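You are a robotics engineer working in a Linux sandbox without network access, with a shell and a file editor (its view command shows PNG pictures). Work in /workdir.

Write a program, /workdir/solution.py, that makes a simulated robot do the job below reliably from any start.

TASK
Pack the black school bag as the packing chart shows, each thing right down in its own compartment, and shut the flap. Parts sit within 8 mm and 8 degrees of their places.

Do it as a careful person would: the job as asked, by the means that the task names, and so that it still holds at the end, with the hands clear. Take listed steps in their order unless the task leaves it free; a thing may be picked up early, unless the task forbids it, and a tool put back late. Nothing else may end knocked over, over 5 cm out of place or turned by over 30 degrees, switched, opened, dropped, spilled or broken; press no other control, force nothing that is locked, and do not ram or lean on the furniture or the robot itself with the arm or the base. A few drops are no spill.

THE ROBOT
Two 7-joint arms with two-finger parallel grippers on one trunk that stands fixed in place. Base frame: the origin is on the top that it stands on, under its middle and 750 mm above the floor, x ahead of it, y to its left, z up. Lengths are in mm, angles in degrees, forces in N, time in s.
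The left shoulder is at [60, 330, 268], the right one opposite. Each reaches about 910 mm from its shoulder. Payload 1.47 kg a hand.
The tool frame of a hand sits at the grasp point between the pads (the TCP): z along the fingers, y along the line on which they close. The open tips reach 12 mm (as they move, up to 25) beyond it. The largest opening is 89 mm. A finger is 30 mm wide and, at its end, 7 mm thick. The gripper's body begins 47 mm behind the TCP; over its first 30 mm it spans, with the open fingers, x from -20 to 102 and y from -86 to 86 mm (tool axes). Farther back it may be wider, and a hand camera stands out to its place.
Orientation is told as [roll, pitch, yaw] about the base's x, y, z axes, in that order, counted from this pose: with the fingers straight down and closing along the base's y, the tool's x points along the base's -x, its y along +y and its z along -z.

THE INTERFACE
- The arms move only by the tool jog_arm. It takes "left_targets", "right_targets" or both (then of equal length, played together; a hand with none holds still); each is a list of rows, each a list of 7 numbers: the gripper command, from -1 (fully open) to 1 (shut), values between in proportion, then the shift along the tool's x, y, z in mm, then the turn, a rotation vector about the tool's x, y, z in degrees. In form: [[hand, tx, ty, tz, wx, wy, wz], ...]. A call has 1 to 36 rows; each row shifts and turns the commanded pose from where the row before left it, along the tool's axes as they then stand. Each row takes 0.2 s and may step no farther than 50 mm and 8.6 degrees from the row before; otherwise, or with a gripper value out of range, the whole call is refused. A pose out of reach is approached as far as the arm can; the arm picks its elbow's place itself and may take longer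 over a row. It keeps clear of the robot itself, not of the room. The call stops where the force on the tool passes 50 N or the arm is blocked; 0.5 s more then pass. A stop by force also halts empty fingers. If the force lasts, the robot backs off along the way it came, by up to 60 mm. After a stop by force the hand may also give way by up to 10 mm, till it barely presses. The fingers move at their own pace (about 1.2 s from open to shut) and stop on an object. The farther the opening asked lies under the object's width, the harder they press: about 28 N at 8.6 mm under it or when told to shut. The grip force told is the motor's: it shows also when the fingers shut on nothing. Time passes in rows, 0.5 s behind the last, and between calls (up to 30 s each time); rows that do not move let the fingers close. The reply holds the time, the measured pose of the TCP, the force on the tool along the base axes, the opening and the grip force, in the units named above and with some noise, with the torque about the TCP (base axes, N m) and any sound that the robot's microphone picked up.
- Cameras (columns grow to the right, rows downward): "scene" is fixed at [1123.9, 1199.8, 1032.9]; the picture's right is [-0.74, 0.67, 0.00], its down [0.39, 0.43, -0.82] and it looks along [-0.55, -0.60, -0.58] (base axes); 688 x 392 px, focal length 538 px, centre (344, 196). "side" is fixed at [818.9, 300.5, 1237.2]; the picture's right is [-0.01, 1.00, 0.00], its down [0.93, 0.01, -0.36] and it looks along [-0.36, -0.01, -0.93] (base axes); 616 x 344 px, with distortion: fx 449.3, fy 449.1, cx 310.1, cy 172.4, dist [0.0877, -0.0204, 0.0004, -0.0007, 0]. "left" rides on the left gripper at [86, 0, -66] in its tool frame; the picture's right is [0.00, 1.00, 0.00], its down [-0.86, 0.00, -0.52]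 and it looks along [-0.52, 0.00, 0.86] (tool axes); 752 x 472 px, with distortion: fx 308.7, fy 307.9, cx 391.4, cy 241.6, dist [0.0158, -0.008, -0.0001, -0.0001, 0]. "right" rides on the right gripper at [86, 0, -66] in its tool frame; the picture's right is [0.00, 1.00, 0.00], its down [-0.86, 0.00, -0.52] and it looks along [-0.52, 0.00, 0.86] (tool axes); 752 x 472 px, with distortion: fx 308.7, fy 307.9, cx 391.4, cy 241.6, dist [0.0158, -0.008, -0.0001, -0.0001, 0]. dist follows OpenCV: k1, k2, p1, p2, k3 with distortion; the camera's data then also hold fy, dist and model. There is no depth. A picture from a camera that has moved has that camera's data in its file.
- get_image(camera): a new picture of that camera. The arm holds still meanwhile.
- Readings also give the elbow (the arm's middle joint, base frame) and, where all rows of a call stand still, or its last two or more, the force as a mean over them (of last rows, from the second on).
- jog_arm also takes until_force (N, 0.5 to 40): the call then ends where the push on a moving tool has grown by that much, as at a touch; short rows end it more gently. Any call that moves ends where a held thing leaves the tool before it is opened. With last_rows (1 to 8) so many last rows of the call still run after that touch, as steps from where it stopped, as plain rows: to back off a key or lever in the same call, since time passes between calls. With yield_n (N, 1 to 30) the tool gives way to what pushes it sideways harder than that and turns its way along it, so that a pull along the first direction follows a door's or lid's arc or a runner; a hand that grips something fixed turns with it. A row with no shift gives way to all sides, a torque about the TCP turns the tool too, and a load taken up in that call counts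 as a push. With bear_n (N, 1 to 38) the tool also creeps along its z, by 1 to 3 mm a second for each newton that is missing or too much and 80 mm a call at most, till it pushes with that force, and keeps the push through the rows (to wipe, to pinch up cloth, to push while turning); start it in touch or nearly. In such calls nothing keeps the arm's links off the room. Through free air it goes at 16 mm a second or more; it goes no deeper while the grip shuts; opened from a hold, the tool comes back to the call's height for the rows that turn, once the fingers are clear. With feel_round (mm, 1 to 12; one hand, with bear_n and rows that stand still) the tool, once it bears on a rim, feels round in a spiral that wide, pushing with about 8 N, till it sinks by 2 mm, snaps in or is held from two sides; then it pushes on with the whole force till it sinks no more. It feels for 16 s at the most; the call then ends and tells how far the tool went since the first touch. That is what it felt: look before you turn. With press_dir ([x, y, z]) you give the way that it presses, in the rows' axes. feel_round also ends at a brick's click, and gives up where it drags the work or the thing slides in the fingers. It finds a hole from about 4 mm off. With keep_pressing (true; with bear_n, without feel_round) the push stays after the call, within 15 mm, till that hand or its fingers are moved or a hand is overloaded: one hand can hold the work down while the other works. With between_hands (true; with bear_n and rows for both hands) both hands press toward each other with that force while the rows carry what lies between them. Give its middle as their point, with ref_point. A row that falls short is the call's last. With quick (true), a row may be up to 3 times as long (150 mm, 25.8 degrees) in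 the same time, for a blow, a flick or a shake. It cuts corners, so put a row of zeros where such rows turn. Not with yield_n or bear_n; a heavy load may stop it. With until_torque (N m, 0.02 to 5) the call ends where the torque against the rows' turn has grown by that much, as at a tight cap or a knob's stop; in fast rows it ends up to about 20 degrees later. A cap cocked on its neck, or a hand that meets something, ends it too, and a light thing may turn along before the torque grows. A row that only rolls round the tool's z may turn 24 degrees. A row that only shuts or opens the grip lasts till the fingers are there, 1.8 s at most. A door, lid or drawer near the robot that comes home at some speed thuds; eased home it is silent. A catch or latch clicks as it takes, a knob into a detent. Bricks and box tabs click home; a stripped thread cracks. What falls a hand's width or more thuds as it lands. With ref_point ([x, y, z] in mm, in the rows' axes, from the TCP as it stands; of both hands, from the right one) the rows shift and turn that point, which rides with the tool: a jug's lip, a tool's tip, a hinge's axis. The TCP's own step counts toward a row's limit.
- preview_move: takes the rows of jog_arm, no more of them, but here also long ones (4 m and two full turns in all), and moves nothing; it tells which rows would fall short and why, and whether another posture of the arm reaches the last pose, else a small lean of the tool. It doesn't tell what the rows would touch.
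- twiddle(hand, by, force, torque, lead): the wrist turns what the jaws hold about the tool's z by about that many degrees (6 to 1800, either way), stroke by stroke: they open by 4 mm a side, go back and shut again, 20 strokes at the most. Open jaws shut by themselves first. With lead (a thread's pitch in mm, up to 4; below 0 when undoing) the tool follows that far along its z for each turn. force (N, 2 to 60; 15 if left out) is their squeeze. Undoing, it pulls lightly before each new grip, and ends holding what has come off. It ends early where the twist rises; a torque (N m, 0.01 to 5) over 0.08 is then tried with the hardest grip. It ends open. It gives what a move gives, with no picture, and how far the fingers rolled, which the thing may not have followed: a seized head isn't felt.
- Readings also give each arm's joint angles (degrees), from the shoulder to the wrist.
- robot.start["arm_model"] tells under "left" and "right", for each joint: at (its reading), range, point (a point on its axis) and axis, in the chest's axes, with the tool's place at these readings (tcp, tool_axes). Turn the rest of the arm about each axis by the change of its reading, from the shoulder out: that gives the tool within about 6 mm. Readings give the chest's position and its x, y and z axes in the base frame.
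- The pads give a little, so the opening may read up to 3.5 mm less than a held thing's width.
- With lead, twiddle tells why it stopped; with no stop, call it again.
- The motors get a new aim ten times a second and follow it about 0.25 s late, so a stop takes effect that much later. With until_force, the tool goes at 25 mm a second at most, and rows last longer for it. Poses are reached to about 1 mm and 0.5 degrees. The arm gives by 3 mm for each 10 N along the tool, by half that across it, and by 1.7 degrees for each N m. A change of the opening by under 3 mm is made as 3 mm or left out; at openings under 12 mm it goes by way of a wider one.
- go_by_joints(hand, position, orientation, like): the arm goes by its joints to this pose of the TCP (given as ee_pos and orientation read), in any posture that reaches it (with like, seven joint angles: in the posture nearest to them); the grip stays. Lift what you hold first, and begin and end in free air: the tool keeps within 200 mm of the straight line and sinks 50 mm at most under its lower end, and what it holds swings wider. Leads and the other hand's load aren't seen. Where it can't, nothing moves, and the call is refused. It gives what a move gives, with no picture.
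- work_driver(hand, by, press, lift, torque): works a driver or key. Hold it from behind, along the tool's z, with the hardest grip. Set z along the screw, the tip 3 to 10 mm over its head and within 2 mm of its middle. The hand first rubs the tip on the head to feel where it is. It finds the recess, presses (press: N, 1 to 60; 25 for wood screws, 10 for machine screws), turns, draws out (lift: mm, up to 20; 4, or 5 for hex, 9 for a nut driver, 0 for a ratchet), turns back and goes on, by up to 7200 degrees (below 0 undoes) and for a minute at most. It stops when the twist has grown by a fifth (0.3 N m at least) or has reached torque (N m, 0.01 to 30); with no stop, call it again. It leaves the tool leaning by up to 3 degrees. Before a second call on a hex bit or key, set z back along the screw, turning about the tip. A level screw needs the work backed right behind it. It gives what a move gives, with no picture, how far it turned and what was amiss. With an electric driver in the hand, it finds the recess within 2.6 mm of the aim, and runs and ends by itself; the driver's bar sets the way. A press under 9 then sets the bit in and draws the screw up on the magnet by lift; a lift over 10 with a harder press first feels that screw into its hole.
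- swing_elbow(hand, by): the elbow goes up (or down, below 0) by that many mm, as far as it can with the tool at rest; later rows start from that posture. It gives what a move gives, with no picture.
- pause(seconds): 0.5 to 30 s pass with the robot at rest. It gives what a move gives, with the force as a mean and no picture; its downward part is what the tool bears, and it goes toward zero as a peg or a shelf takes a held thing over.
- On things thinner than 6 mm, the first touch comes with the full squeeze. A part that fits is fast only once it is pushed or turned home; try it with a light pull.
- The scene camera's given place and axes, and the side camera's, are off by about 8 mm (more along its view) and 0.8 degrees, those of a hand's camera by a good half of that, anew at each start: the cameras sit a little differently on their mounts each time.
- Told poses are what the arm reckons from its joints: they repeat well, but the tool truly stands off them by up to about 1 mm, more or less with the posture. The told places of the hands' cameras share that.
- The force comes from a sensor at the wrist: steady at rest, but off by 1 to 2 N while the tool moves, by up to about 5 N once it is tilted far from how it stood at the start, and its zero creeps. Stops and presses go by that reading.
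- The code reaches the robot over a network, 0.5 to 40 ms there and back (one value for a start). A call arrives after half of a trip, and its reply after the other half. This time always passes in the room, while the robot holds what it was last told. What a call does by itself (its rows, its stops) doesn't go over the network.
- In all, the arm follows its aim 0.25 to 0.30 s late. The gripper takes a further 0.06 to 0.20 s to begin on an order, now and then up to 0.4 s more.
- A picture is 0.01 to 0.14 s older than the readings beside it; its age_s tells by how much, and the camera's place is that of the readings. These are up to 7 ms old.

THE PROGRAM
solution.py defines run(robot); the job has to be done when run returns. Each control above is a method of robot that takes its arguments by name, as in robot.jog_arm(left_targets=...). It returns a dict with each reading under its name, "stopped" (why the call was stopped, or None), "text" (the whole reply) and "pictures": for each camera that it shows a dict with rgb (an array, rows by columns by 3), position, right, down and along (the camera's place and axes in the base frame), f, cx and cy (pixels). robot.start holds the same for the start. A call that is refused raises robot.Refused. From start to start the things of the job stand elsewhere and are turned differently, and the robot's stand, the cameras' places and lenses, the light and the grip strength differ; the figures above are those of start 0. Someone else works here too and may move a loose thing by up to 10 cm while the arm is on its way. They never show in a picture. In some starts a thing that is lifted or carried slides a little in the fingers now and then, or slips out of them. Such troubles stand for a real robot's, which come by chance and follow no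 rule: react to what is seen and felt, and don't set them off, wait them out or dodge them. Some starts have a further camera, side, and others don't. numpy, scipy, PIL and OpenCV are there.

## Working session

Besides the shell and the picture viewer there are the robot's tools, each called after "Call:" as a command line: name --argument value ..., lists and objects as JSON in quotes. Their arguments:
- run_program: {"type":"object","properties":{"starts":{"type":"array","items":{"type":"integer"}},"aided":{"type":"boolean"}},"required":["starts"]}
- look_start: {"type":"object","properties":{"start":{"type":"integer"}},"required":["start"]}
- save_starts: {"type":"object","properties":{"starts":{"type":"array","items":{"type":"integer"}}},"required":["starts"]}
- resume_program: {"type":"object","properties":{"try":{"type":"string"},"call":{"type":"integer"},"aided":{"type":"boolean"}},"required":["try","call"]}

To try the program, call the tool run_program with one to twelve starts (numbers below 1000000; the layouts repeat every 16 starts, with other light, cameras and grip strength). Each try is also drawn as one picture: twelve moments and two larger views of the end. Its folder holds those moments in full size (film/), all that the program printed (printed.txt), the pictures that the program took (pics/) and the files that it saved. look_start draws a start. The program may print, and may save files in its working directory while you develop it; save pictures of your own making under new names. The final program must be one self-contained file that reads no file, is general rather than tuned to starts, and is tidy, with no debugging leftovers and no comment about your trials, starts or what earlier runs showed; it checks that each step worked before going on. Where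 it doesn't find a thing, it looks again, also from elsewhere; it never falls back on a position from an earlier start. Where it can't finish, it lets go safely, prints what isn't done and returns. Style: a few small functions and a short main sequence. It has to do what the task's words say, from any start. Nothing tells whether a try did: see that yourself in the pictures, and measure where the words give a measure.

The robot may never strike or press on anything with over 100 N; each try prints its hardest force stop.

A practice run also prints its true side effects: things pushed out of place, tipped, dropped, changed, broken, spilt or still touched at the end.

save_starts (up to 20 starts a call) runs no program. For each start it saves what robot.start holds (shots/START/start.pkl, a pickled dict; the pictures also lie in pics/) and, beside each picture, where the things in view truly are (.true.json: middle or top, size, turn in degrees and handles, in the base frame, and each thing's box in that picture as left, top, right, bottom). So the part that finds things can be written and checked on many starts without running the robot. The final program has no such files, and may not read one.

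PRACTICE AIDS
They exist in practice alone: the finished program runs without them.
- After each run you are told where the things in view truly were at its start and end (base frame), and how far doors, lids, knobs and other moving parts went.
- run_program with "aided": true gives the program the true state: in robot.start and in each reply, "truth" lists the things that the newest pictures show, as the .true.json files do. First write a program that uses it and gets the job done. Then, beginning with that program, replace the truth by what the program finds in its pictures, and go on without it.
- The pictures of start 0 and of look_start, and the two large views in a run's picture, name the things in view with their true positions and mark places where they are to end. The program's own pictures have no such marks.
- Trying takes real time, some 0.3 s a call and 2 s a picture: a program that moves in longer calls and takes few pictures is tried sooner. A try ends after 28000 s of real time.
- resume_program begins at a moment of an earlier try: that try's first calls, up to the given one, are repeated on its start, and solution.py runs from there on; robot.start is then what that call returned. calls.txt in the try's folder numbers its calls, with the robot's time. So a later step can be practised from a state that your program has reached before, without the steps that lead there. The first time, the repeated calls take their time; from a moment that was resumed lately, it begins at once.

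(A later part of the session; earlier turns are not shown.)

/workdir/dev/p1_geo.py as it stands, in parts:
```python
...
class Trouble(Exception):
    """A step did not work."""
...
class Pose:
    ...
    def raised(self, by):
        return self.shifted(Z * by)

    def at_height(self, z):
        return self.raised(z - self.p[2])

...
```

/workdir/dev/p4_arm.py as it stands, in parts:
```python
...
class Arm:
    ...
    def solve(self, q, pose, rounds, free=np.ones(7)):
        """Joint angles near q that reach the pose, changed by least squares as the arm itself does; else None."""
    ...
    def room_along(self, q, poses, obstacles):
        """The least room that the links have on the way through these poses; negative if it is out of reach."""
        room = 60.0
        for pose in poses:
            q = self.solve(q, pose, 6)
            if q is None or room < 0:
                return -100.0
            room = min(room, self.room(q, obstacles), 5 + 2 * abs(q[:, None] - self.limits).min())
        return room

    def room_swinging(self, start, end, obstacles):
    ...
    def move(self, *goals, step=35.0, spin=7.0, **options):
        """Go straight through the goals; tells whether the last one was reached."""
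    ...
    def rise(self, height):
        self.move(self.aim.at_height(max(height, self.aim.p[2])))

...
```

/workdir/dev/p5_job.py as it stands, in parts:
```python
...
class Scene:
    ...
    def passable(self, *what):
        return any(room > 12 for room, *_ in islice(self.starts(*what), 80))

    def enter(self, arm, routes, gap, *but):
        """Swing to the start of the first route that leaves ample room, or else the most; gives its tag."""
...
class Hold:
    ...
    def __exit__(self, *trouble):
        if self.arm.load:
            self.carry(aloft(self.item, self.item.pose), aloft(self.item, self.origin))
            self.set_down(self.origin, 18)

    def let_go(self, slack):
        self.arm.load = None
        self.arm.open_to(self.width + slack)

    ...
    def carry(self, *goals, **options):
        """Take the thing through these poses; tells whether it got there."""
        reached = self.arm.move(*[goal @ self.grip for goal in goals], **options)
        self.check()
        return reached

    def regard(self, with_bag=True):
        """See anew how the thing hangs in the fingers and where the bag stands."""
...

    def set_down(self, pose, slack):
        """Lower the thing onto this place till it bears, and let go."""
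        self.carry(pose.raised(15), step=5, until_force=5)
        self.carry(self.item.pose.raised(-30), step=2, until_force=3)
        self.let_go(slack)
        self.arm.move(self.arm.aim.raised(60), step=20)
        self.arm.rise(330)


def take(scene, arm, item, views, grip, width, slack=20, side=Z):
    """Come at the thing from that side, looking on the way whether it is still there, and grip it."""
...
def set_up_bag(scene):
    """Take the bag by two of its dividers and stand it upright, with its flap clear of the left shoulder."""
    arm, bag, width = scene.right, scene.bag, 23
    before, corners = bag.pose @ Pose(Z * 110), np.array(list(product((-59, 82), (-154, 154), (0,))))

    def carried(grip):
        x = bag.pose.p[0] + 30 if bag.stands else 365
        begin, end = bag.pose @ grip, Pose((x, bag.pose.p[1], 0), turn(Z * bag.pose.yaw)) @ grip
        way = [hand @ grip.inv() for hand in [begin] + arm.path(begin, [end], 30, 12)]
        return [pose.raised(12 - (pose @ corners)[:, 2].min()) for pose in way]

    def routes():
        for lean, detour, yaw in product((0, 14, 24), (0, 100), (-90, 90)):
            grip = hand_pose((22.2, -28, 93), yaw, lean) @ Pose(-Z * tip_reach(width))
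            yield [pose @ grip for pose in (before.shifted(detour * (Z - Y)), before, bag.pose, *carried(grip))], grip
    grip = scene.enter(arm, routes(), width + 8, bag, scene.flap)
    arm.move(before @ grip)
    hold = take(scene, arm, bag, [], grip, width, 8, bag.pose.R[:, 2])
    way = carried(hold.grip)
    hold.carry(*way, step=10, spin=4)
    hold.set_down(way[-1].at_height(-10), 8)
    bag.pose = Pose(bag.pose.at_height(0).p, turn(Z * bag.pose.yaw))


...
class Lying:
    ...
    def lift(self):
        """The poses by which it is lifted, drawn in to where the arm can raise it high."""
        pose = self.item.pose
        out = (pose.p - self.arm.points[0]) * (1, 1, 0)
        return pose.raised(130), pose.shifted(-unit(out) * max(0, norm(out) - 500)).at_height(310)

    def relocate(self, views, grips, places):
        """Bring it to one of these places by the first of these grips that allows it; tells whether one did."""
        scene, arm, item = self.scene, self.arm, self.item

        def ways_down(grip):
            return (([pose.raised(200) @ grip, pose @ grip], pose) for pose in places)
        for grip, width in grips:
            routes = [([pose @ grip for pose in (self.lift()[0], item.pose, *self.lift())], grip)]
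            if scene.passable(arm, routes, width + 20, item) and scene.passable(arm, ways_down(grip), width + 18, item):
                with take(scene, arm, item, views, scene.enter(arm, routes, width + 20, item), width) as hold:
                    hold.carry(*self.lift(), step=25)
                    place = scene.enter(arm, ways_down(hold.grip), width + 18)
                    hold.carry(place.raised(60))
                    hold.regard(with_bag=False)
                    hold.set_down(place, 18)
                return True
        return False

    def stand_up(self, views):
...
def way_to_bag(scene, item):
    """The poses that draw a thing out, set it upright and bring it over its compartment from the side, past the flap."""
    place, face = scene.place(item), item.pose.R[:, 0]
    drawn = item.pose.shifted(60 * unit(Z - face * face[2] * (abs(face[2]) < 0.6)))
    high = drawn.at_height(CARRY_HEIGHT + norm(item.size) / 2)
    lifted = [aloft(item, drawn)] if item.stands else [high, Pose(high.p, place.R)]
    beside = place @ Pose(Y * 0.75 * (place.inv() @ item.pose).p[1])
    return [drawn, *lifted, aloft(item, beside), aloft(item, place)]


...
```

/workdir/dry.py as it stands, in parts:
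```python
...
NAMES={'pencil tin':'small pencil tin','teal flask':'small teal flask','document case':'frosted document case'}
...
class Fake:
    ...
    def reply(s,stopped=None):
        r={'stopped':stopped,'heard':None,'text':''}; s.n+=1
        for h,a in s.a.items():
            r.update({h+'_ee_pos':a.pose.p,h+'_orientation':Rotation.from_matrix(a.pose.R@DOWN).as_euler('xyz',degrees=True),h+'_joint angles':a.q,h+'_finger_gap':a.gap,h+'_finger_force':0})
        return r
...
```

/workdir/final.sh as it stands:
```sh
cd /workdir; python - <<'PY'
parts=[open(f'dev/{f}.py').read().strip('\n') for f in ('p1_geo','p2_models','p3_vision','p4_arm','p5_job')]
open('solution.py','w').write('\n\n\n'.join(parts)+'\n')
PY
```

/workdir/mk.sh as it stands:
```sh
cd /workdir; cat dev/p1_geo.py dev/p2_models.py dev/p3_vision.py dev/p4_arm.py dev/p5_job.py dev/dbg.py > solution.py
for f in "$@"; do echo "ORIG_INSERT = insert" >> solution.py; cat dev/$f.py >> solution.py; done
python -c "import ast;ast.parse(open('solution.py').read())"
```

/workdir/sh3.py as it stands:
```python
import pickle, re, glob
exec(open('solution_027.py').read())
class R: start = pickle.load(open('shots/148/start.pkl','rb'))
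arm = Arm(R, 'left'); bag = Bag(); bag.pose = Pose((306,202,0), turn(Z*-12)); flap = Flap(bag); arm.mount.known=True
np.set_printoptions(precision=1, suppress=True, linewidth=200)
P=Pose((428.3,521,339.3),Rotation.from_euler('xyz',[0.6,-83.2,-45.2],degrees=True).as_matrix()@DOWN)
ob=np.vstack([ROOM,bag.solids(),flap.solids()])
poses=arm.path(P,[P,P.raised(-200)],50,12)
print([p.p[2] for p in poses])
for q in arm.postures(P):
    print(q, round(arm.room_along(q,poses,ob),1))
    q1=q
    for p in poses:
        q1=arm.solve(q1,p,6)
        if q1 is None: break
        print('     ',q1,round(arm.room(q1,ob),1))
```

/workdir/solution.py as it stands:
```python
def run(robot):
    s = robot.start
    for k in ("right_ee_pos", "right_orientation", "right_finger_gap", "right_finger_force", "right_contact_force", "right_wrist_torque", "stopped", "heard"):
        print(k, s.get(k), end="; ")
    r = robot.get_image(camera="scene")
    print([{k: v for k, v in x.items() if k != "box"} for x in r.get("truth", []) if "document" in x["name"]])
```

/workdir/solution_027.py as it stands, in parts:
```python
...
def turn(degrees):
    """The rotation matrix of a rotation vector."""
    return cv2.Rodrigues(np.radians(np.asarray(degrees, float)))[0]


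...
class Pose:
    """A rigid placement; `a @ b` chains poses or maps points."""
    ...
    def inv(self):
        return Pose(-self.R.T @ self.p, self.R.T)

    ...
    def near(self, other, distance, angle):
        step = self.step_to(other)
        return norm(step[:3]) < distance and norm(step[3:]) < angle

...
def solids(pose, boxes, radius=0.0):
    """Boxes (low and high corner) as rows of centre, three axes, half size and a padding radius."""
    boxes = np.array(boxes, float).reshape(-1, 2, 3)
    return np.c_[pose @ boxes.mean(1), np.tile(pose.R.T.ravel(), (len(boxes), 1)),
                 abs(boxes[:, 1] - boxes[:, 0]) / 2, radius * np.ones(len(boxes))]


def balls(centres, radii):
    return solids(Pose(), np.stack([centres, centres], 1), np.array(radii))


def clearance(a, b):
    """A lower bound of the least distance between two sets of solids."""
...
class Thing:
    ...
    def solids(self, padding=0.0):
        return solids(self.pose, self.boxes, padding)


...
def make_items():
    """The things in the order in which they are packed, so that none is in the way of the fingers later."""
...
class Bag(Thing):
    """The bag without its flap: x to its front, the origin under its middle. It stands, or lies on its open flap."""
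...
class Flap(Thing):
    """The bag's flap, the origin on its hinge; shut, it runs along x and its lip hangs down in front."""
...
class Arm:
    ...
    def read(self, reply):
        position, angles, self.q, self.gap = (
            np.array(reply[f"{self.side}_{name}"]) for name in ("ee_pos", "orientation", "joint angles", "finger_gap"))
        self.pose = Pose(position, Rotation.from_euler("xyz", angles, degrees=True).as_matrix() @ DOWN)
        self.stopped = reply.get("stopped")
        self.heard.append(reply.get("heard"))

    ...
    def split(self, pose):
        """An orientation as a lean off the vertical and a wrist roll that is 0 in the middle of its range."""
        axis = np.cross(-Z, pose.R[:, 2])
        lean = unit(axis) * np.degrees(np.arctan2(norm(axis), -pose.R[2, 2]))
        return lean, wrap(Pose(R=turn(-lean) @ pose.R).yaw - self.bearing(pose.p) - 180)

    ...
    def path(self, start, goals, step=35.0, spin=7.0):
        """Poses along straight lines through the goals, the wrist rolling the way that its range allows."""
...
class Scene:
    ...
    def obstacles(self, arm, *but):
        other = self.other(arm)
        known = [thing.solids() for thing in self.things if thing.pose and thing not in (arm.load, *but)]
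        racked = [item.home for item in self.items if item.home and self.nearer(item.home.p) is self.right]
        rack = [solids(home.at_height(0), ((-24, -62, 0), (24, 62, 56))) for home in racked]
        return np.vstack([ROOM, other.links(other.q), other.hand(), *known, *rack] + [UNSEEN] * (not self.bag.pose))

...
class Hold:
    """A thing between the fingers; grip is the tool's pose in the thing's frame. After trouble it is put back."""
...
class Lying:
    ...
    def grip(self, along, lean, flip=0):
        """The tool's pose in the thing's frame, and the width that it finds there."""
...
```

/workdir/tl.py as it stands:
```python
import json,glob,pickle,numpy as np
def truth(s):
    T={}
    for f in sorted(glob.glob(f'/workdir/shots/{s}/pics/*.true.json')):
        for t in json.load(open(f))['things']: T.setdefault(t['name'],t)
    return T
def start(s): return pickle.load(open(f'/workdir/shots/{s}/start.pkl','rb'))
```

Call:
resume_program --try "028_start156" --call 312 --aided true

```text
start 156: the program ran to its end; ended at 548 s after 1 calls; force stops 0; side effects: sb case is still touched; picture: runs/036_start156/film.png
truly, at the start (base frame, mm): school bag middle [351.0, 198.0, 87.0], turned 103.0 degrees; frosted document case middle [278.0, -123.0, 89.0], turned 80.0 degrees; white magazine middle [325.0, -131.0, 86.0], turned 80.0 degrees; beige reading book middle [372.0, -139.0, 83.0], turned 80.0 degrees; green exercise book middle [419.0, -148.0, 80.0], turned 80.0 degrees; red dictionary middle [360.0, 506.0, 54.0], turned 94.0 degrees; small pencil tin middle [467.0, -156.0, 88.0], turned 80.0 degrees; small teal flask middle [290.0, 574.0, 82.0], turned 94.0 degrees; flowered pencil case middle [439.0,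 520.0, 20.0], turned -176.0 degrees; school bag flap middle [217.0, 165.0, 240.0], turned to 150.0 degrees (shut 0.0, open 150.0); book rack middle [372.0, -139.0, 28.0], turned 80.0 degrees
truly, at the end (base frame, mm): school bag middle [382.0, 198.0, 87.0], turned 103.0 degrees; frosted document case middle [277.0, -123.0, 149.0], turned 80.0 degrees; white magazine middle [368.0, 163.0, 84.0], turned 103.0 degrees; beige reading book middle [390.0, 167.0, 81.0], turned 104.0 degrees; green exercise book middle [411.0, 170.0, 78.0], turned 103.0 degrees; red dictionary middle [455.0, 134.0, 90.0], turned 103.0 degrees; small pencil tin middle [427.0, 253.0, 86.0], turned 104.0 degrees; small teal flask middle [329.0, 308.0, 84.0], turned 114.0 degrees; flowered pencil case middle [383.0, 323.0, 85.0], turned 103.0 degrees; book rack middle [372.0, -139.0, 28.0], turned 80.0 degrees; school bag flap middle [248.0, 165.0, 240.0], turned to 150.0 degrees (shut 0.0, open 150.0); school things tray middle [374.0, 522.0, 6.0], turned 94.0 degrees
truly, parts that move: school bag flap turns from 0 (shut) to 150 (open) degrees: 150 at the start, 150 to 150 on the way, 150 at the end
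right_ee_pos [276.7, -122.7, 232.4]; right_orientation [-0.5, 0.0, -100.4]; right_finger_gap 18.0; right_finger_force 28.1; right_contact_force [-0.1, -0.3, -1.9]; right_wrist_torque [0.06, 0.0, -0.01]; stopped None; heard None; [{'name': 'frosted document case', 'centre': [277.0, -123.0, 149.0], 'size': [228.0, 18.0, 162.0], 'yaw': 80.0, 'tilt': 0, 'foot_top_z': [68.0, 230.0]}]
```

Call:
resume_program --try "028_start156" --call 313 --aided true

```text
start 156: the program ran to its end; ended at 553 s after 1 calls; force stops 0; side effects: sb case is still touched; picture: runs/037_start156/film.png
truly, at the start (base frame, mm): school bag middle [351.0, 198.0, 87.0], turned 103.0 degrees; frosted document case middle [278.0, -123.0, 89.0], turned 80.0 degrees; white magazine middle [325.0, -131.0, 86.0], turned 80.0 degrees; beige reading book middle [372.0, -139.0, 83.0], turned 80.0 degrees; green exercise book middle [419.0, -148.0, 80.0], turned 80.0 degrees; red dictionary middle [360.0, 506.0, 54.0], turned 94.0 degrees; small pencil tin middle [467.0, -156.0, 88.0], turned 80.0 degrees; small teal flask middle [290.0, 574.0, 82.0], turned 94.0 degrees; flowered pencil case middle [439.0, 520.0, 20.0], turned -176.0 degrees; school bag flap middle [217.0, 165.0, 240.0], turned to 150.0 degrees (shut 0.0, open 150.0); book rack middle [372.0, -139.0, 28.0], turned 80.0 degrees
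truly, at the end (base frame, mm): school bag middle [382.0, 198.0, 87.0], turned 103.0 degrees; frosted document case middle [358.0, 105.0, 308.0], turned 103.0 degrees; white magazine middle [368.0, 163.0, 84.0], turned 103.0 degrees; beige reading book middle [390.0, 167.0, 81.0], turned 104.0 degrees; green exercise book middle [411.0, 170.0, 78.0], turned 103.0 degrees; red dictionary middle [455.0, 134.0, 90.0], turned 103.0 degrees; small pencil tin middle [427.0, 253.0, 86.0], turned 104.0 degrees; small teal flask middle [329.0, 308.0, 84.0], turned 114.0 degrees; flowered pencil case middle [383.0, 323.0, 85.0], turned 103.0 degrees; school bag flap middle [247.0, 165.0, 240.0], turned to 150.0 degrees (shut 0.0, open 150.0); school things tray middle [374.0, 522.0, 6.0], turned 94.0 degrees
truly, parts that move: school bag flap turns from 0 (shut) to 150 (open) degrees: 150 at the start, 150 to 150 on the way, 150 at the end
right_ee_pos [345.7, 155.9, 366.6]; right_orientation [0.0, 0.1, -76.7]; right_finger_gap 18.0; right_finger_force 28.1; right_contact_force [0.1, -0.3, -2.1]; right_wrist_torque [0.15, 0.05, -0.02]; stopped None; heard None; [{'name': 'frosted document case', 'centre': [358.0, 105.0, 308.0], 'size': [228.0, 18.0, 162.0], 'yaw': 103.0, 'tilt': 54, 'foot_top_z': [168.0, 448.0]}]
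```

```bash
cd /workdir && cp solution_027.py solution.py && cat > dry5.py <<'EOF'
import sys; ARGS=sys.argv[1:]; sys.argv=['x']
exec(open('/workdir/dry.py').read().split("if __name__")[0])
VERB=False; lower=_L
_H=Hold.__init__
def hinit(s,*a):
    global HOLD; HOLD=s; _H(s,*a)
Hold.__init__=hinit
LOAD={}
_note=Fake.note
def note(s,h):
    _note(s,h); arm=getattr(SC,h); a=s.a[h]
    if arm.load and arm.load is not SC.bag and hasattr(HOLD,'grip'):
        it=arm.load; prev=getattr(s,'prev',None)
        poses=[a.pose] if prev is None or prev[0] is not HOLD or not prev[1].near(a.pose,51,10) else a.path(prev[1],[a.pose],8,3)
        s.prev=(HOLD,a.pose)
        for P in poses:
            p=P@HOLD.grip.inv(); body=solids(p,it.boxes)
            if p.p[2]-abs(p.R[2])@it.size/2>190:
                c=clearance(body,SC.obstacles(arm))
                LOAD[it.name[:2]]=min(LOAD.get(it.name[:2],99),round(c))
Fake.note=note
RACK=['frosted document case','white magazine','beige reading book','green exercise book','small pencil tin']; TRAY=['red dictionary','small teal flask','flowered pencil case']
def layout(seed):
    global R
    if seed<16: R=Fake(seed); return
    rng=np.random.default_rng(seed)
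    while True:
        a,b,c,d=rng.integers(16,size=4); R=Fake(int(d)); T={}
        for n,names in ((a,['school bag']),(b,RACK),(c,TRAY)):
            src=Fake(int(n)).T; mid=np.mean([src[k].p for k in names],0)*(1,1,0)
            j=Pose(mid+np.r_[rng.uniform(-8,8,2),0],turn(Z*rng.uniform(-4,4)))@Pose(-mid)
            for k in names: T[k]=j@src[k]
        bag=Bag(); bag.pose=T['school bag']; items=make_items()
        for it in items: it.pose=T[NAMES.get(it.name,it.name)]
        if min(clearance(it.solids(),bag.solids()) for it in items)>25 and clearance(Flap(bag).solids(),balls([(60,330,268)],[30]))>10: break
    R.T=T
if __name__=='__main__':
  for n in range(int(ARGS[0]),int(ARGS[1])):
    layout(n); LOAD.clear(); t0=time.time(); out=[]; print=lambda *a,**k: out.append(' '.join(map(str,a))); run(R)
    sys.stdout.write(f"{n} {out} calls {R.n} cpu {time.time()-t0:.0f} links {R.worst[0]} {R.worst[3][1:3]} load {' '.join(f'{k}{v}' for k,v in LOAD.items())}\n"); sys.stdout.flush()
EOF
(python3 dry5.py 0 8 > d4a.txt 2>&1 &  python3 dry5.py 8 16 > d4b.txt 2>&1; wait); cat d4a.txt d4b.txt | cut -c1-220
```

```text
0 ['Done.'] calls 196 cpu 8 links 7 ['feel', 'take'] load te17 re23 fl23 pe28 gr23 be23 wh23 do17
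1 ['Done.'] calls 197 cpu 7 links 4 ['__init__', 'hinit'] load te17 re23 fl23 pe28 gr23 be23 wh23 do17
2 ['Done.'] calls 221 cpu 7 links 10 ['let_go', 'set_down'] load te17 re23 fl23 pe28 gr23 be23 wh23 do17
3 ['Done.'] calls 196 cpu 6 links 7 ['enter', 'enter'] load te17 re23 fl23 pe28 gr23 be23 wh23 do17
4 ['Done.'] calls 195 cpu 15 links 9 ['carry', 'insert'] load te17 re23 fl23 pe28 gr23 be23 wh23 do17
5 ['Done.'] calls 220 cpu 18 links 7 ['enter', 'enter'] load te17 re23 fl23 pe28 gr23 be23 wh22 do3
6 ['Done.'] calls 196 cpu 8 links 6 ['feel', 'take'] load te17 re23 fl23 pe28 gr23 be23 wh23 do17
7 ['Done.'] calls 196 cpu 7 links 7 ['carry', 'set_down'] load te17 re23 fl23 pe28 gr23 be23 wh23 do17
8 ['Done.'] calls 196 cpu 7 links 5 ['carry', 'set_down'] load te17 re23 fl23 pe28 gr23 be23 wh23 do15
9 ['Done.'] calls 195 cpu 10 links 8 ['feel', 'take'] load te17 re23 fl23 pe28 gr23 be23 wh23 do17
10 ['Done.'] calls 194 cpu 5 links 5 ['let_go', 'set_down'] load te13 re23 fl23 pe28 gr23 be23 wh23 do17
11 ['Done.'] calls 195 cpu 7 links 7 ['__init__', 'hinit'] load te17 re23 fl23 pe28 gr23 be23 wh23 do17
12 ['Done.'] calls 222 cpu 12 links 7 ['enter', 'enter'] load te17 re23 fl23 pe28 gr23 be23 wh20 do-4
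13 ['Done.'] calls 196 cpu 7 links 9 ['enter', 'enter'] load te17 re23 fl23 pe28 gr23 be23 wh23 do17
14 ['Done.'] calls 194 cpu 6 links 5 ['let_go', 'set_down'] load te17 re23 fl23 pe28 gr23 be23 wh23 do4
15 ['Done.'] calls 196 cpu 7 links 8 ['let_go', 'set_down'] load te17 re23 fl23 pe28 gr23 be23 wh23 do17
```

```bash
cd /workdir && cp -r dev dev_027 && python3 - <<'EOF'
def sub(f, a, b):
    s = open(f).read(); assert s.count(a) == 1, (f, a, s.count(a)); open(f, 'w').write(s.replace(a, b))
sub('dev/p4_arm.py', '''        """The least room that the links have on the way through these poses; negative if it is out of reach."""
        room = 60.0
        for pose in poses:
            q = self.solve(q, pose, 6)
            if q is None or room < 0:
                return -100.0
            room = min(room, self.room(q, obstacles), 5 + 2 * abs(q[:, None] - self.limits).min())
        return room
''', '''        """The least room that the links have on the way through these poses.

        It is negative if the way is out of reach, or so near a singular posture that neighbouring postures part on it.
        """
        room, bundle = 60.0, [q + twist * np.array([1, 0, -1, 0, 0, 0, 0]) for twist in (0, 4, -4)]
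        for pose in poses:
            bundle = [self.solve(q, pose, 6) for q in bundle]
            if room < 0 or any(q is None for q in bundle) or np.ptp(bundle, axis=0).max() > 30:
                return -100.0
            room = min(room, self.room(bundle[0], obstacles), 5 + 2 * abs(bundle[0][:, None] - self.limits).min())
        return room
''')
J = 'dev/p5_job.py'
sub(J, "Pose(Y * 0.75 * (place.inv()", "Pose(Y * (place.inv()")
sub(J, '''            self.set_down(self.origin, 18)

''', '''            self.land(self.origin)
            self.leave(18)

''')
sub(J, '''    def set_down(self, pose, slack):
        """Lower the thing onto this place till it bears, and let go."""
        self.carry(pose.raised(15), step=5, until_force=5)
        self.carry(self.item.pose.raised(-30), step=2, until_force=3)
        self.let_go(slack)
        self.arm.move(self.arm.aim.raised(60), step=20)
        self.arm.rise(330)
''', '''    def land(self, pose):
        """Lower the thing onto this place till it bears; tells whether it came right down."""
        self.carry(pose.raised(15), step=5, until_force=5)
        if "blocked" not in str(self.arm.stopped):
            self.carry(self.item.pose.raised(-30), step=2, until_force=3)
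        return self.item.pose.p[2] < pose.p[2] + 10

    def leave(self, slack):
        self.let_go(slack)
        self.arm.move(self.arm.aim.raised(60), step=20)
        self.arm.rise(330)
''')
sub(J, '''    hold.set_down(way[-1].at_height(-10), 8)
''', '''    hold.land(way[-1].at_height(-10))
    hold.leave(8)
''')
sub(J, '''    def relocate(self, views, grips, places):
        """Bring it to one of these places by the first of these grips that allows it; tells whether one did."""
        scene, arm, item = self.scene, self.arm, self.item

        def ways_down(grip):
            return (([pose.raised(200) @ grip, pose @ grip], pose) for pose in places)
        for grip, width in grips:
            routes = [([pose @ grip for pose in (self.lift()[0], item.pose, *self.lift())], grip)]
            if scene.passable(arm, routes, width + 20, item) and scene.passable(arm, ways_down(grip), width + 18, item):
                with take(scene, arm, item, views, scene.enter(arm, routes, width + 20, item), width) as hold:
                    hold.carry(*self.lift(), step=25)
                    place = scene.enter(arm, ways_down(hold.grip), width + 18)
                    hold.carry(place.raised(60))
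                    hold.regard(with_bag=False)
                    hold.set_down(place, 18)
                return True
        return False
''', '''    @staticmethod
    def ways_down(places, grip):
        return (([pose.raised(200) @ grip, pose @ grip], pose) for pose in places)

    def set_down(self, hold, places):
        """Set it on one of these places; where it does not come right down, lift it again and try another."""
        for _ in range(3):
            place = self.scene.enter(self.arm, self.ways_down(places, hold.grip), hold.width + 18)
            if hold.carry(place.raised(60)):
                hold.regard(with_bag=False)
                if hold.land(place):
                    return hold.leave(18)
            hold.carry(place.raised(200))
            places.remove(place)
        raise Trouble(f"the {self.item.name} cannot be set down")

    def relocate(self, views, grips, places):
        """Bring it to one of these places by the first of these grips that allows it; tells whether one did."""
        scene, arm, item = self.scene, self.arm, self.item
        for grip, width in grips:
            routes = [([pose @ grip for pose in (self.lift()[0], item.pose, *self.lift())], grip)]
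            if all(scene.passable(arm, ways, width + 20, item) for ways in (routes, self.ways_down(places, grip))):
                with take(scene, arm, item, views, scene.enter(arm, routes, width + 20, item), width) as hold:
                    hold.carry(*self.lift(), step=25)
                    self.set_down(hold, places)
                return True
        return False
''')
EOF
cat >> dry5.py <<'EOF'
EOF
python3 - <<'EOF'
s=open('/workdir/dry5.py').read()
s=s.replace("RACK=[","""NOISE=np.random.default_rng(1)
def gbj(s,hand,position,orientation,like):
    a=s.a[hand]; a.pose=Pose(position,Rotation.from_euler('xyz',orientation,degrees=True).as_matrix()@DOWN)
    q=a.solve(np.array(like)+NOISE.normal(0,1,7),a.pose,20); a.q=np.array(like) if q is None else q; s.note(hand); return s.reply()
Fake.go_by_joints=gbj
RACK=[""",1)
open('/workdir/dry5.py','w').write(s)
EOF
(python3 dry5.py 0 8 > d4a.txt 2>&1 &  python3 dry5.py 8 16 > d4b.txt 2>&1; wait); cat d4a.txt d4b.txt | cut -c1-220
```

```text
0 ['Done.'] calls 196 cpu 12 links 6 ['enter', 'enter'] load te17 re23 fl23 pe28 gr23 be23 wh23 do17
1 ['Done.'] calls 195 cpu 11 links 4 ['__init__', 'hinit'] load te17 re23 fl23 pe28 gr23 be23 wh23 do17
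2 ['Done.'] calls 221 cpu 9 links 10 ['let_go', 'leave'] load te17 re23 fl23 pe28 gr23 be23 wh23 do17
3 ['Done.'] calls 196 cpu 7 links 7 ['carry', 'land'] load te17 re23 fl23 pe28 gr23 be23 wh23 do17
4 ['Done.'] calls 197 cpu 19 links 7 ['carry', 'insert'] load te17 re23 fl23 pe28 gr23 be23 wh23 do17
5 ['Done.'] calls 218 cpu 26 links 7 ['enter', 'enter'] load te17 re23 fl23 pe28 gr23 be23 wh23 do17
6 ['Done.'] calls 196 cpu 16 links 6 ['feel', 'take'] load te17 re23 fl23 pe28 gr23 be23 wh23 do17
7 ['Done.'] calls 196 cpu 8 links 7 ['carry', 'land'] load te17 re23 fl23 pe28 gr23 be23 wh23 do17
8 ['Done.'] calls 196 cpu 10 links 5 ['carry', 'land'] load te17 re23 fl23 pe28 gr23 be23 wh23 do17
9 ['Done.'] calls 195 cpu 15 links 9 ['__init__', 'hinit'] load te17 re23 fl23 pe28 gr23 be23 wh23 do17
10 ['Done.'] calls 194 cpu 9 links 5 ['let_go', 'leave'] load te13 re23 fl23 pe28 gr23 be23 wh23 do17
11 ['Done.'] calls 195 cpu 9 links 7 ['enter', 'enter'] load te17 re23 fl23 pe28 gr23 be23 wh23 do17
12 ['Done.'] calls 222 cpu 15 links 7 ['enter', 'enter'] load te17 re23 fl23 pe28 gr23 be23 wh23 do17
13 ['Done.'] calls 196 cpu 14 links 7 ['enter', 'enter'] load te17 re23 fl23 pe28 gr23 be23 wh23 do17
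14 ['Done.'] calls 194 cpu 9 links 5 ['let_go', 'leave'] load te17 re23 fl23 pe28 gr23 be23 wh23 do17
15 ['Done.'] calls 194 cpu 9 links 7 ['enter', 'enter'] load te17 re23 fl23 pe28 gr23 be23 wh23 do17
```

```bash
cd /workdir && sh final.sh && sed 's/solution_027/solution/' sh3.py > sh3b.py && python3 sh3b.py | grep -v '^   ' | tail -2; (python3 dry5.py 16 40 > d4a.txt 2>&1 &  python3 dry5.py 40 64 > d4b.txt 2>&1; wait); cat d4a.txt d4b.txt | cut -c1-200; sh mk.sh
```

```text
[-111.9   -5.    46.9  130.6   75.2  103.4   49.1] -100.0
[  38.1   13.1 -106.6  130.2   79.6  111.6   47.6] -100.0
16 ['Done.'] calls 222 cpu 17 links 7 ['enter', 'enter'] load te17 re23 fl23 pe28 gr23 be23 wh23 do17
17 ['Done.'] calls 197 cpu 12 links 7 ['enter', 'enter'] load te17 re23 fl23 pe28 gr23 be23 wh23 do17
18 ['Done.'] calls 197 cpu 12 links 6 ['feel', 'take'] load te17 re23 fl23 pe28 gr23 be23 wh23 do17
19 ['Done.'] calls 197 cpu 11 links 3 ['feel', 'take'] load te17 re23 fl23 pe28 gr18 be23 wh23 do17
20 ['Done.'] calls 195 cpu 9 links 8 ['look_round', 'look_closely'] load te17 re23 fl23 pe28 gr23 be23 wh23 do17
21 ['Done.'] calls 195 cpu 13 links 3 ['__init__', 'hinit'] load te17 re23 fl23 pe28 gr23 be23 wh23 do17
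22 ['Done.'] calls 220 cpu 20 links 8 ['enter', 'enter'] load te17 re23 fl23 pe28 gr23 be23 wh23 do17
23 ['Done.'] calls 196 cpu 9 links 7 ['__init__', 'hinit'] load te17 re23 fl23 pe28 gr23 be23 wh23 do17
24 ['Done.'] calls 195 cpu 11 links 7 ['__init__', 'hinit'] load te17 re23 fl23 pe28 gr23 be23 wh23 do17
25 ['Done.'] calls 196 cpu 8 links 8 ['enter', 'enter'] load te17 re23 fl23 pe28 gr18 be18 wh18 do13
26 ['Done.'] calls 196 cpu 14 links 7 ['enter', 'enter'] load te17 re23 fl23 pe28 gr23 be23 wh23 do17
27 ['Done.'] calls 195 cpu 13 links 5 ['feel', 'take'] load te17 re23 fl23 pe28 gr23 be23 wh23 do13
28 ['Done.'] calls 195 cpu 11 links 4 ['carry', 'land'] load te17 re23 fl23 pe28 gr23 be23 wh23 do17
29 ['Done.'] calls 195 cpu 12 links 6 ['__init__', 'hinit'] load te17 re23 fl23 pe28 gr23 be23 wh23 do17
30 ['Done.'] calls 222 cpu 19 links 7 ['enter', 'enter'] load te17 re23 fl23 pe28 gr23 be23 wh23 do17
31 ['Done.'] calls 196 cpu 10 links 4 ['carry', 'land'] load te17 re23 fl23 pe28 gr23 be23 wh23 do17
32 ['Done.'] calls 195 cpu 10 links 7 ['enter', 'enter'] load te17 re23 fl23 pe28 gr23 be23 wh23 do17
33 ['Done.'] calls 196 cpu 10 links 9 ['carry', 'insert'] load te17 re23 fl23 pe28 gr23 be23 wh23 do17
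34 ['Done.'] calls 195 cpu 14 links 4 ['__init__', 'hinit'] load te17 re23 fl23 pe28 gr23 be23 wh23 do17
35 ['Done.'] calls 195 cpu 12 links 6 ['feel', 'take'] load te13 re23 fl23 pe28 gr23 be23 wh23 do17
36 ['Done.'] calls 196 cpu 8 links 11 ['enter', 'enter'] load te17 re23 fl23 pe28 gr23 be23 wh23 do17
37 ['Done.'] calls 220 cpu 10 links 9 ['enter', 'enter'] load te17 re23 fl23 pe28 gr23 be23 wh23 do17
38 ['Done.'] calls 196 cpu 8 links 10 ['carry', 'land'] load te13 re23 fl23 pe28 gr23 be23 wh23 do17
39 ['Done.'] calls 196 cpu 11 links 6 ['let_go', 'leave'] load te17 re23 fl23 pe28 gr23 be23 wh23 do17
40 ['Done.'] calls 196 cpu 8 links 7 ['enter', 'enter'] load te17 re23 fl23 pe28 gr23 be23 wh23 do17
41 ['Done.'] calls 198 cpu 9 links 7 ['__init__', 'hinit'] load te17 re23 fl23 pe28 gr23 be23 wh23 do17
42 ['Done.'] calls 196 cpu 12 links 4 ['carry', 'land'] load te17 re23 fl23 pe28 gr23 be23 wh23 do17
43 ['Done.'] calls 196 cpu 10 links 5 ['carry', 'land'] load te17 re23 fl23 pe28 gr23 be23 wh23 do17
44 ['Done.'] calls 198 cpu 12 links 7 ['enter', 'enter'] load te13 re23 fl23 pe28 gr23 be23 wh23 do17
45 ['Done.'] calls 194 cpu 10 links 5 ['carry', 'land'] load te17 re23 fl23 pe28 gr23 be23 wh23 do17
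46 ['Done.'] calls 195 cpu 10 links 4 ['let_go', 'leave'] load te17 re23 fl23 pe28 gr23 be23 wh23 do17
47 ['Done.'] calls 220 cpu 10 links 7 ['enter', 'enter'] load te17 re23 fl23 pe28 gr23 be23 wh23 do17
48 ['Done.'] calls 222 cpu 10 links 7 ['enter', 'enter'] load te17 re23 fl23 pe28 gr18 be18 wh18 do13
49 ['Done.'] calls 196 cpu 14 links 5 ['carry', 'land'] load te17 re23 fl23 pe28 gr23 be23 wh23 do17
50 ['Done.'] calls 195 cpu 10 links 4 ['let_go', 'leave'] load te17 re23 fl23 pe28 gr23 be23 wh23 do17
51 ['Done.'] calls 222 cpu 16 links 8 ['enter', 'enter'] load te17 re23 fl23 pe28 gr23 be23 wh23 do17
52 ['Done.'] calls 194 cpu 7 links 8 ['enter', 'enter'] load te17 re23 fl23 pe28 gr23 be23 wh23 do17
53 ['Done.'] calls 218 cpu 10 links 7 ['enter', 'enter'] load te17 re23 fl23 pe28 gr23 be23 wh21 do14
54 ['Done.'] calls 220 cpu 23 links 5 ['feel', 'take'] load te17 re23 fl23 pe28 gr23 be23 wh23 do17
55 ['Done.'] calls 196 cpu 10 links 8 ['carry', 'land'] load te17 re23 fl23 pe28 gr23 be23 wh23 do17
56 ['Done.'] calls 220 cpu 17 links 11 ['enter', 'enter'] load te17 re23 fl23 pe28 gr23 be23 wh23 do17
57 ['Done.'] calls 196 cpu 9 links 6 ['feel', 'take'] load te17 re23 fl23 pe28 gr23 be23 wh23 do17
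58 ['Done.'] calls 196 cpu 11 links 5 ['let_go', 'leave'] load te17 re23 fl23 pe28 gr18 be23 wh23 do17
59 ['Done.'] calls 220 cpu 16 links 8 ['enter', 'enter'] load te13 re23 fl23 pe28 gr23 be23 wh23 do17
60 ['Done.'] calls 220 cpu 9 links 10 ['enter', 'enter'] load te13 re23 fl23 pe28 gr23 be23 wh23 do17
61 ['Done.'] calls 195 cpu 8 links 7 ['feel', 'take'] load te17 re23 fl23 pe28 gr23 be23 wh23 do17
62 ['Done.'] calls 196 cpu 9 links 8 ['enter', 'enter'] load te17 re23 fl23 pe28 gr23 be23 wh23 do17
63 ['Done.'] calls 195 cpu 12 links 7 ['__init__', 'hinit'] load te17 re23 fl23 pe28 gr23 be18 wh23 do17
```

Call:
run_program --starts '[148,156,147,112,101,158]' --aided true

```text
start 148: the program ran to its end; ended at 575 s after 332 calls; force stops 0; side effects: none; picture: runs/038_start148/film.png
truly, at the start (base frame, mm): school bag middle [306.0, 202.0, 87.0], turned 78.0 degrees; frosted document case middle [274.0, -124.0, 89.0], turned 85.0 degrees; white magazine middle [322.0, -128.0, 86.0], turned 85.0 degrees; beige reading book middle [370.0, -132.0, 83.0], turned 85.0 degrees; green exercise book middle [418.0, -136.0, 80.0], turned 85.0 degrees; red dictionary middle [360.0, 500.0, 54.0], turned 90.0 degrees; small pencil tin middle [465.0, -139.0, 88.0], turned 85.0 degrees; small teal flask middle [295.0, 573.0, 82.0], turned 90.0 degrees; flowered pencil case middle [440.0, 509.0, 20.0], turned 180.0 degrees; school bag flap middle [171.0, 231.0, 240.0], turned to 150.0 degrees (shut 0.0, open 150.0); book rack middle [370.0, -132.0, 28.0], turned 85.0 degrees; school things tray middle [375.0, 515.0, 6.0], turned 90.0 degrees
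truly, at the end (base frame, mm): school bag middle [306.0, 202.0, 87.0], turned 78.0 degrees; frosted document case middle [255.0, 179.0, 87.0], turned 77.0 degrees; white magazine middle [279.0, 176.0, 84.0], turned 78.0 degrees; beige reading book middle [299.0, 169.0, 81.0], turned 78.0 degrees; green exercise book middle [321.0, 167.0, 78.0], turned 78.0 degrees; red dictionary middle [344.0, 112.0, 90.0], turned 77.0 degrees; small pencil tin middle [371.0, 231.0, 86.0], turned 78.0 degrees; small teal flask middle [306.0, 324.0, 84.0], turned 122.0 degrees; flowered pencil case middle [362.0, 312.0, 85.0], turned 77.0 degrees; school bag flap middle [346.0, 193.0, 162.0], turned to -0.0 degrees (shut 0.0, open 150.0); book rack middle [370.0, -132.0, 28.0], turned 85.0 degrees; school things tray middle [375.0, 515.0, 6.0], turned 90.0 degrees
truly, parts that move: school bag flap turns from 0 (shut) to 150 (open) degrees: 150 at the start, -0 to 150 on the way, -0 at the end
[159] pack: the pencil tin is not in the fingers | [313] pack: the document case is not seen down in its compartment | [331] Done. cpu 129

start 156: the program ran to its end; ended at 592 s after 339 calls; force stops 0; side effects: none; picture: runs/038_start156/film.png
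truly, at the start (base frame, mm): school bag middle [351.0, 198.0, 87.0], turned 103.0 degrees; frosted document case middle [278.0, -123.0, 89.0], turned 80.0 degrees; white magazine middle [325.0, -131.0, 86.0], turned 80.0 degrees; beige reading book middle [372.0, -139.0, 83.0], turned 80.0 degrees; green exercise book middle [419.0, -148.0, 80.0], turned 80.0 degrees; red dictionary middle [360.0, 506.0, 54.0], turned 94.0 degrees; small pencil tin middle [467.0, -156.0, 88.0], turned 80.0 degrees; small teal flask middle [290.0, 574.0, 82.0], turned 94.0 degrees; flowered pencil case middle [439.0, 520.0, 20.0], turned -176.0 degrees; school bag flap middle [217.0, 165.0, 240.0], turned to 150.0 degrees (shut 0.0, open 150.0); book rack middle [372.0, -139.0, 28.0], turned 80.0 degrees
truly, at the end (base frame, mm): school bag middle [381.0, 197.0, 87.0], turned 103.0 degrees; frosted document case middle [345.0, 157.0, 87.0], turned 103.0 degrees; white magazine middle [366.0, 162.0, 84.0], turned 103.0 degrees; beige reading book middle [388.0, 166.0, 81.0], turned 103.0 degrees; green exercise book middle [411.0, 171.0, 78.0], turned 103.0 degrees; red dictionary middle [453.0, 135.0, 90.0], turned 103.0 degrees; small pencil tin middle [426.0, 250.0, 86.0], turned 104.0 degrees; small teal flask middle [330.0, 308.0, 84.0], turned 146.0 degrees; flowered pencil case middle [382.0, 320.0, 85.0], turned 103.0 degrees; school bag flap middle [420.0, 207.0, 162.0], turned to -0.0 degrees (shut 0.0, open 150.0); book rack middle [372.0, -139.0, 28.0], turned 80.0 degrees; school things tray middle [374.0, 522.0, 6.0], turned 94.0 degrees
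truly, parts that move: school bag flap turns from 0 (shut) to 150 (open) degrees: 150 at the start, -0 to 150 on the way, -0 at the end
[197] blocked pencil tin | [339] Done. cpu 113

start 147: the program ran to its end; ended at 513 s after 305 calls; force stops 0; side effects: none; picture: runs/038_start147/film.png
truly, at the start (base frame, mm): school bag middle [349.0, 210.0, 87.0], turned 85.0 degrees; frosted document case middle [284.0, -143.0, 89.0], turned 99.0 degrees; white magazine middle [331.0, -136.0, 86.0], turned 99.0 degrees; beige reading book middle [379.0, -128.0, 83.0], turned 99.0 degrees; green exercise book middle [426.0, -121.0, 80.0], turned 99.0 degrees; red dictionary middle [338.0, 507.0, 54.0], turned 97.0 degrees; small pencil tin middle [473.0, -113.0, 88.0], turned 99.0 degrees; small teal flask middle [265.0, 572.0, 82.0], turned 97.0 degrees; flowered pencil case middle [417.0, 525.0, 20.0], turned -173.0 degrees; school bag flap middle [211.0, 222.0, 240.0], turned to 150.0 degrees (shut 0.0, open 150.0); book rack middle [379.0, -128.0, 28.0], turned 99.0 degrees
truly, at the end (base frame, mm): school bag middle [349.0, 210.0, 87.0], turned 85.0 degrees; frosted document case middle [301.0, 180.0, 87.0], turned 85.0 degrees; white magazine middle [324.0, 178.0, 84.0], turned 85.0 degrees; beige reading book middle [347.0, 176.0, 81.0], turned 85.0 degrees; green exercise book middle [367.0, 176.0, 78.0], turned 85.0 degrees; red dictionary middle [397.0, 127.0, 90.0], turned 85.0 degrees; small pencil tin middle [409.0, 246.0, 86.0], turned 84.0 degrees; small teal flask middle [334.0, 329.0, 84.0], turned 136.0 degrees; flowered pencil case middle [391.0, 327.0, 85.0], turned 85.0 degrees; school bag flap middle [389.0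, 206.0, 162.0], turned to -0.0 degrees (shut 0.0, open 150.0); book rack middle [379.0, -128.0, 28.0], turned 99.0 degrees; school things tray middle [351.0, 524.0, 6.0], turned 97.0 degrees
truly, parts that move: school bag flap turns from 0 (shut) to 150 (open) degrees: 150 at the start, -0 to 150 on the way, -0 at the end
[135] blocked flowered pencil case | [305] Done. cpu 87

start 112: the program ran to its end; ended at 578 s after 322 calls; force stops 0; side effects: none; picture: runs/038_start112/film.png
truly, at the start (base frame, mm): school bag middle [340.0, 228.0, 87.0], turned 89.0 degrees; frosted document case middle [277.0, -102.0, 89.0], turned 91.0 degrees; white magazine middle [325.0, -101.0, 86.0], turned 91.0 degrees; beige reading book middle [373.0, -100.0, 83.0], turned 91.0 degrees; green exercise book middle [421.0, -99.0, 80.0], turned 91.0 degrees; red dictionary middle [336.0, 499.0, 54.0], turned 91.0 degrees; small pencil tin middle [469.0, -98.0, 88.0], turned 91.0 degrees; small teal flask middle [270.0, 571.0, 82.0], turned 91.0 degrees; flowered pencil case middle [416.0, 509.0, 20.0], turned -179.0 degrees; school bag flap middle [202.0, 229.0, 240.0], turned to 150.0 degrees (shut 0.0, open 150.0); school things tray middle [351.0, 514.0, 6.0], turned 91.0 degrees; book rack middle [373.0, -100.0, 28.0], turned 91.0 degrees
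truly, at the end (base frame, mm): school bag middle [340.0, 228.0, 87.0], turned 89.0 degrees; frosted document case middle [297.0, 195.0, 87.0], turned 90.0 degrees; white magazine middle [318.0, 195.0, 84.0], turned 90.0 degrees; beige reading book middle [341.0, 194.0, 81.0], turned 90.0 degrees; green exercise book middle [363.0, 193.0, 78.0], turned 90.0 degrees; red dictionary middle [396.0, 147.0, 90.0], turned 90.0 degrees; small pencil tin middle [396.0, 269.0, 86.0], turned 90.0 degrees; small teal flask middle [315.0, 348.0, 84.0], turned -179.0 degrees; flowered pencil case middle [371.0, 347.0, 85.0], turned 90.0 degrees; school bag flap middle [380.0, 227.0, 162.0], turned to -0.0 degrees (shut 0.0, open 150.0); book rack middle [373.0, -100.0, 28.0], turned 91.0 degrees; school things tray middle [351.0, 514.0, 6.0], turned 91.0 degrees
truly, parts that move: school bag flap turns from 0 (shut) to 150 (open) degrees: 150 at the start, -0 to 150 on the way, -0 at the end
[276] pack: the document case is not in the fingers | [322] Done. cpu 119

start 101: the program ran to its end; ended at 646 s after 351 calls; force stops 0; side effects: none; picture: runs/038_start101/film.png
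truly, at the start (base frame, mm): school bag middle [338.0, 192.0, 87.0], turned 102.0 degrees; frosted document case middle [283.0, -139.0, 89.0], turned 89.0 degrees; white magazine middle [331.0, -139.0, 86.0], turned 89.0 degrees; beige reading book middle [379.0, -139.0, 83.0], turned 89.0 degrees; green exercise book middle [427.0, -140.0, 80.0], turned 89.0 degrees; red dictionary middle [359.0, 487.0, 54.0], turned 89.0 degrees; small pencil tin middle [475.0, -140.0, 88.0], turned 89.0 degrees; small teal flask middle [295.0, 562.0, 82.0], turned 89.0 degrees; flowered pencil case middle [439.0, 495.0, 20.0], turned 179.0 degrees; school bag flap middle [203.0, 164.0, 240.0], turned to 150.0 degrees (shut 0.0, open 150.0); book rack middle [379.0, -139.0, 28.0], turned 89.0 degrees; school things tray middle [374.0, 502.0, 6.0], turned 89.0 degrees
truly, at the end (base frame, mm): school bag middle [369.0, 194.0, 87.0], turned 100.0 degrees; frosted document case middle [332.0, 154.0, 87.0], turned 100.0 degrees; white magazine middle [354.0, 158.0, 84.0], turned 100.0 degrees; beige reading book middle [376.0, 163.0, 81.0], turned 100.0 degrees; green exercise book middle [398.0, 167.0, 78.0], turned 100.0 degrees; red dictionary middle [438.0, 128.0, 90.0], turned 100.0 degrees; small pencil tin middle [416.0, 245.0, 86.0], turned 100.0 degrees; small teal flask middle [321.0, 309.0, 84.0], turned 146.0 degrees; flowered pencil case middle [376.0, 319.0, 85.0], turned 100.0 degrees; school bag flap middle [409.0, 202.0, 162.0], turned to -0.0 degrees (shut 0.0, open 150.0); book rack middle [379.0, -139.0, 28.0], turned 89.0 degrees; school things tray middle [374.0, 502.0, 6.0], turned 89.0 degrees
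truly, parts that move: school bag flap turns from 0 (shut) to 150 (open) degrees: 150 at the start, -0 to 150 on the way, -0 at the end
[7] ['the left upper arm leant on something, up to 5 N'] | [11] ['the left upper arm leant on something, up to 7 N'] | [20] ['the left upper arm leant on something, up to 5 N'] | [247] pack: the beige reading book is not in the fingers | [351] Done. cpu 153

start 158: the program ran to its end; ended at 763 s after 421 calls; force stops 0; side effects: none; picture: runs/038_start158/film.png
truly, at the start (base frame, mm): school bag middle [359.0, 199.0, 87.0], turned 103.0 degrees; frosted document case middle [278.0, -139.0, 89.0], turned 90.0 degrees; white magazine middle [326.0, -139.0, 86.0], turned 90.0 degrees; beige reading book middle [374.0, -139.0, 83.0], turned 90.0 degrees; green exercise book middle [422.0, -140.0, 80.0], turned 90.0 degrees; red dictionary middle [347.0, 509.0, 54.0], turned 86.0 degrees; small pencil tin middle [470.0, -140.0, 88.0], turned 90.0 degrees; small teal flask middle [287.0, 586.0, 82.0], turned 86.0 degrees; flowered pencil case middle [427.0, 512.0, 20.0], turned 176.0 degrees; school bag flap middle [225.0, 167.0, 240.0], turned to 150.0 degrees (shut 0.0, open 150.0); book rack middle [374.0, -139.0, 28.0], turned 90.0 degrees; school things tray middle [363.0, 523.0, 6.0], turned 86.0 degrees
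truly, at the end (base frame, mm): school bag middle [359.0, 200.0, 87.0], turned 103.0 degrees; frosted document case middle [325.0, 157.0, 87.0], turned 103.0 degrees; white magazine middle [347.0, 162.0, 84.0], turned 104.0 degrees; beige reading book middle [368.0, 168.0, 81.0], turned 104.0 degrees; green exercise book middle [390.0, 174.0, 78.0], turned 104.0 degrees; red dictionary middle [431.0, 137.0, 90.0], turned 104.0 degrees; small pencil tin middle [406.0, 253.0, 86.0], turned 104.0 degrees; small teal flask middle [306.0, 311.0, 84.0], turned 149.0 degrees; flowered pencil case middle [362.0, 323.0, 85.0], turned 104.0 degrees; school bag flap middle [399.0, 209.0, 162.0], turned to -0.0 degrees (shut 0.0, open 150.0); book rack middle [374.0, -139.0, 28.0], turned 90.0 degrees; school things tray middle [363.0, 523.0, 6.0], turned 86.0 degrees
truly, parts that move: school bag flap turns from 0 (shut) to 150 (open) degrees: 150 at the start, -0 to 150 on the way, -0 at the end
[48] pack: the teal flask is not in the fingers | [73] pack: the teal flask is not in the fingers | [238] pack: the green exercise book is not in the fingers | [292] pack: the beige reading book is not in the fingers | [375] pack: the document case is not in the fingers | [421] Done. cpu 179
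```

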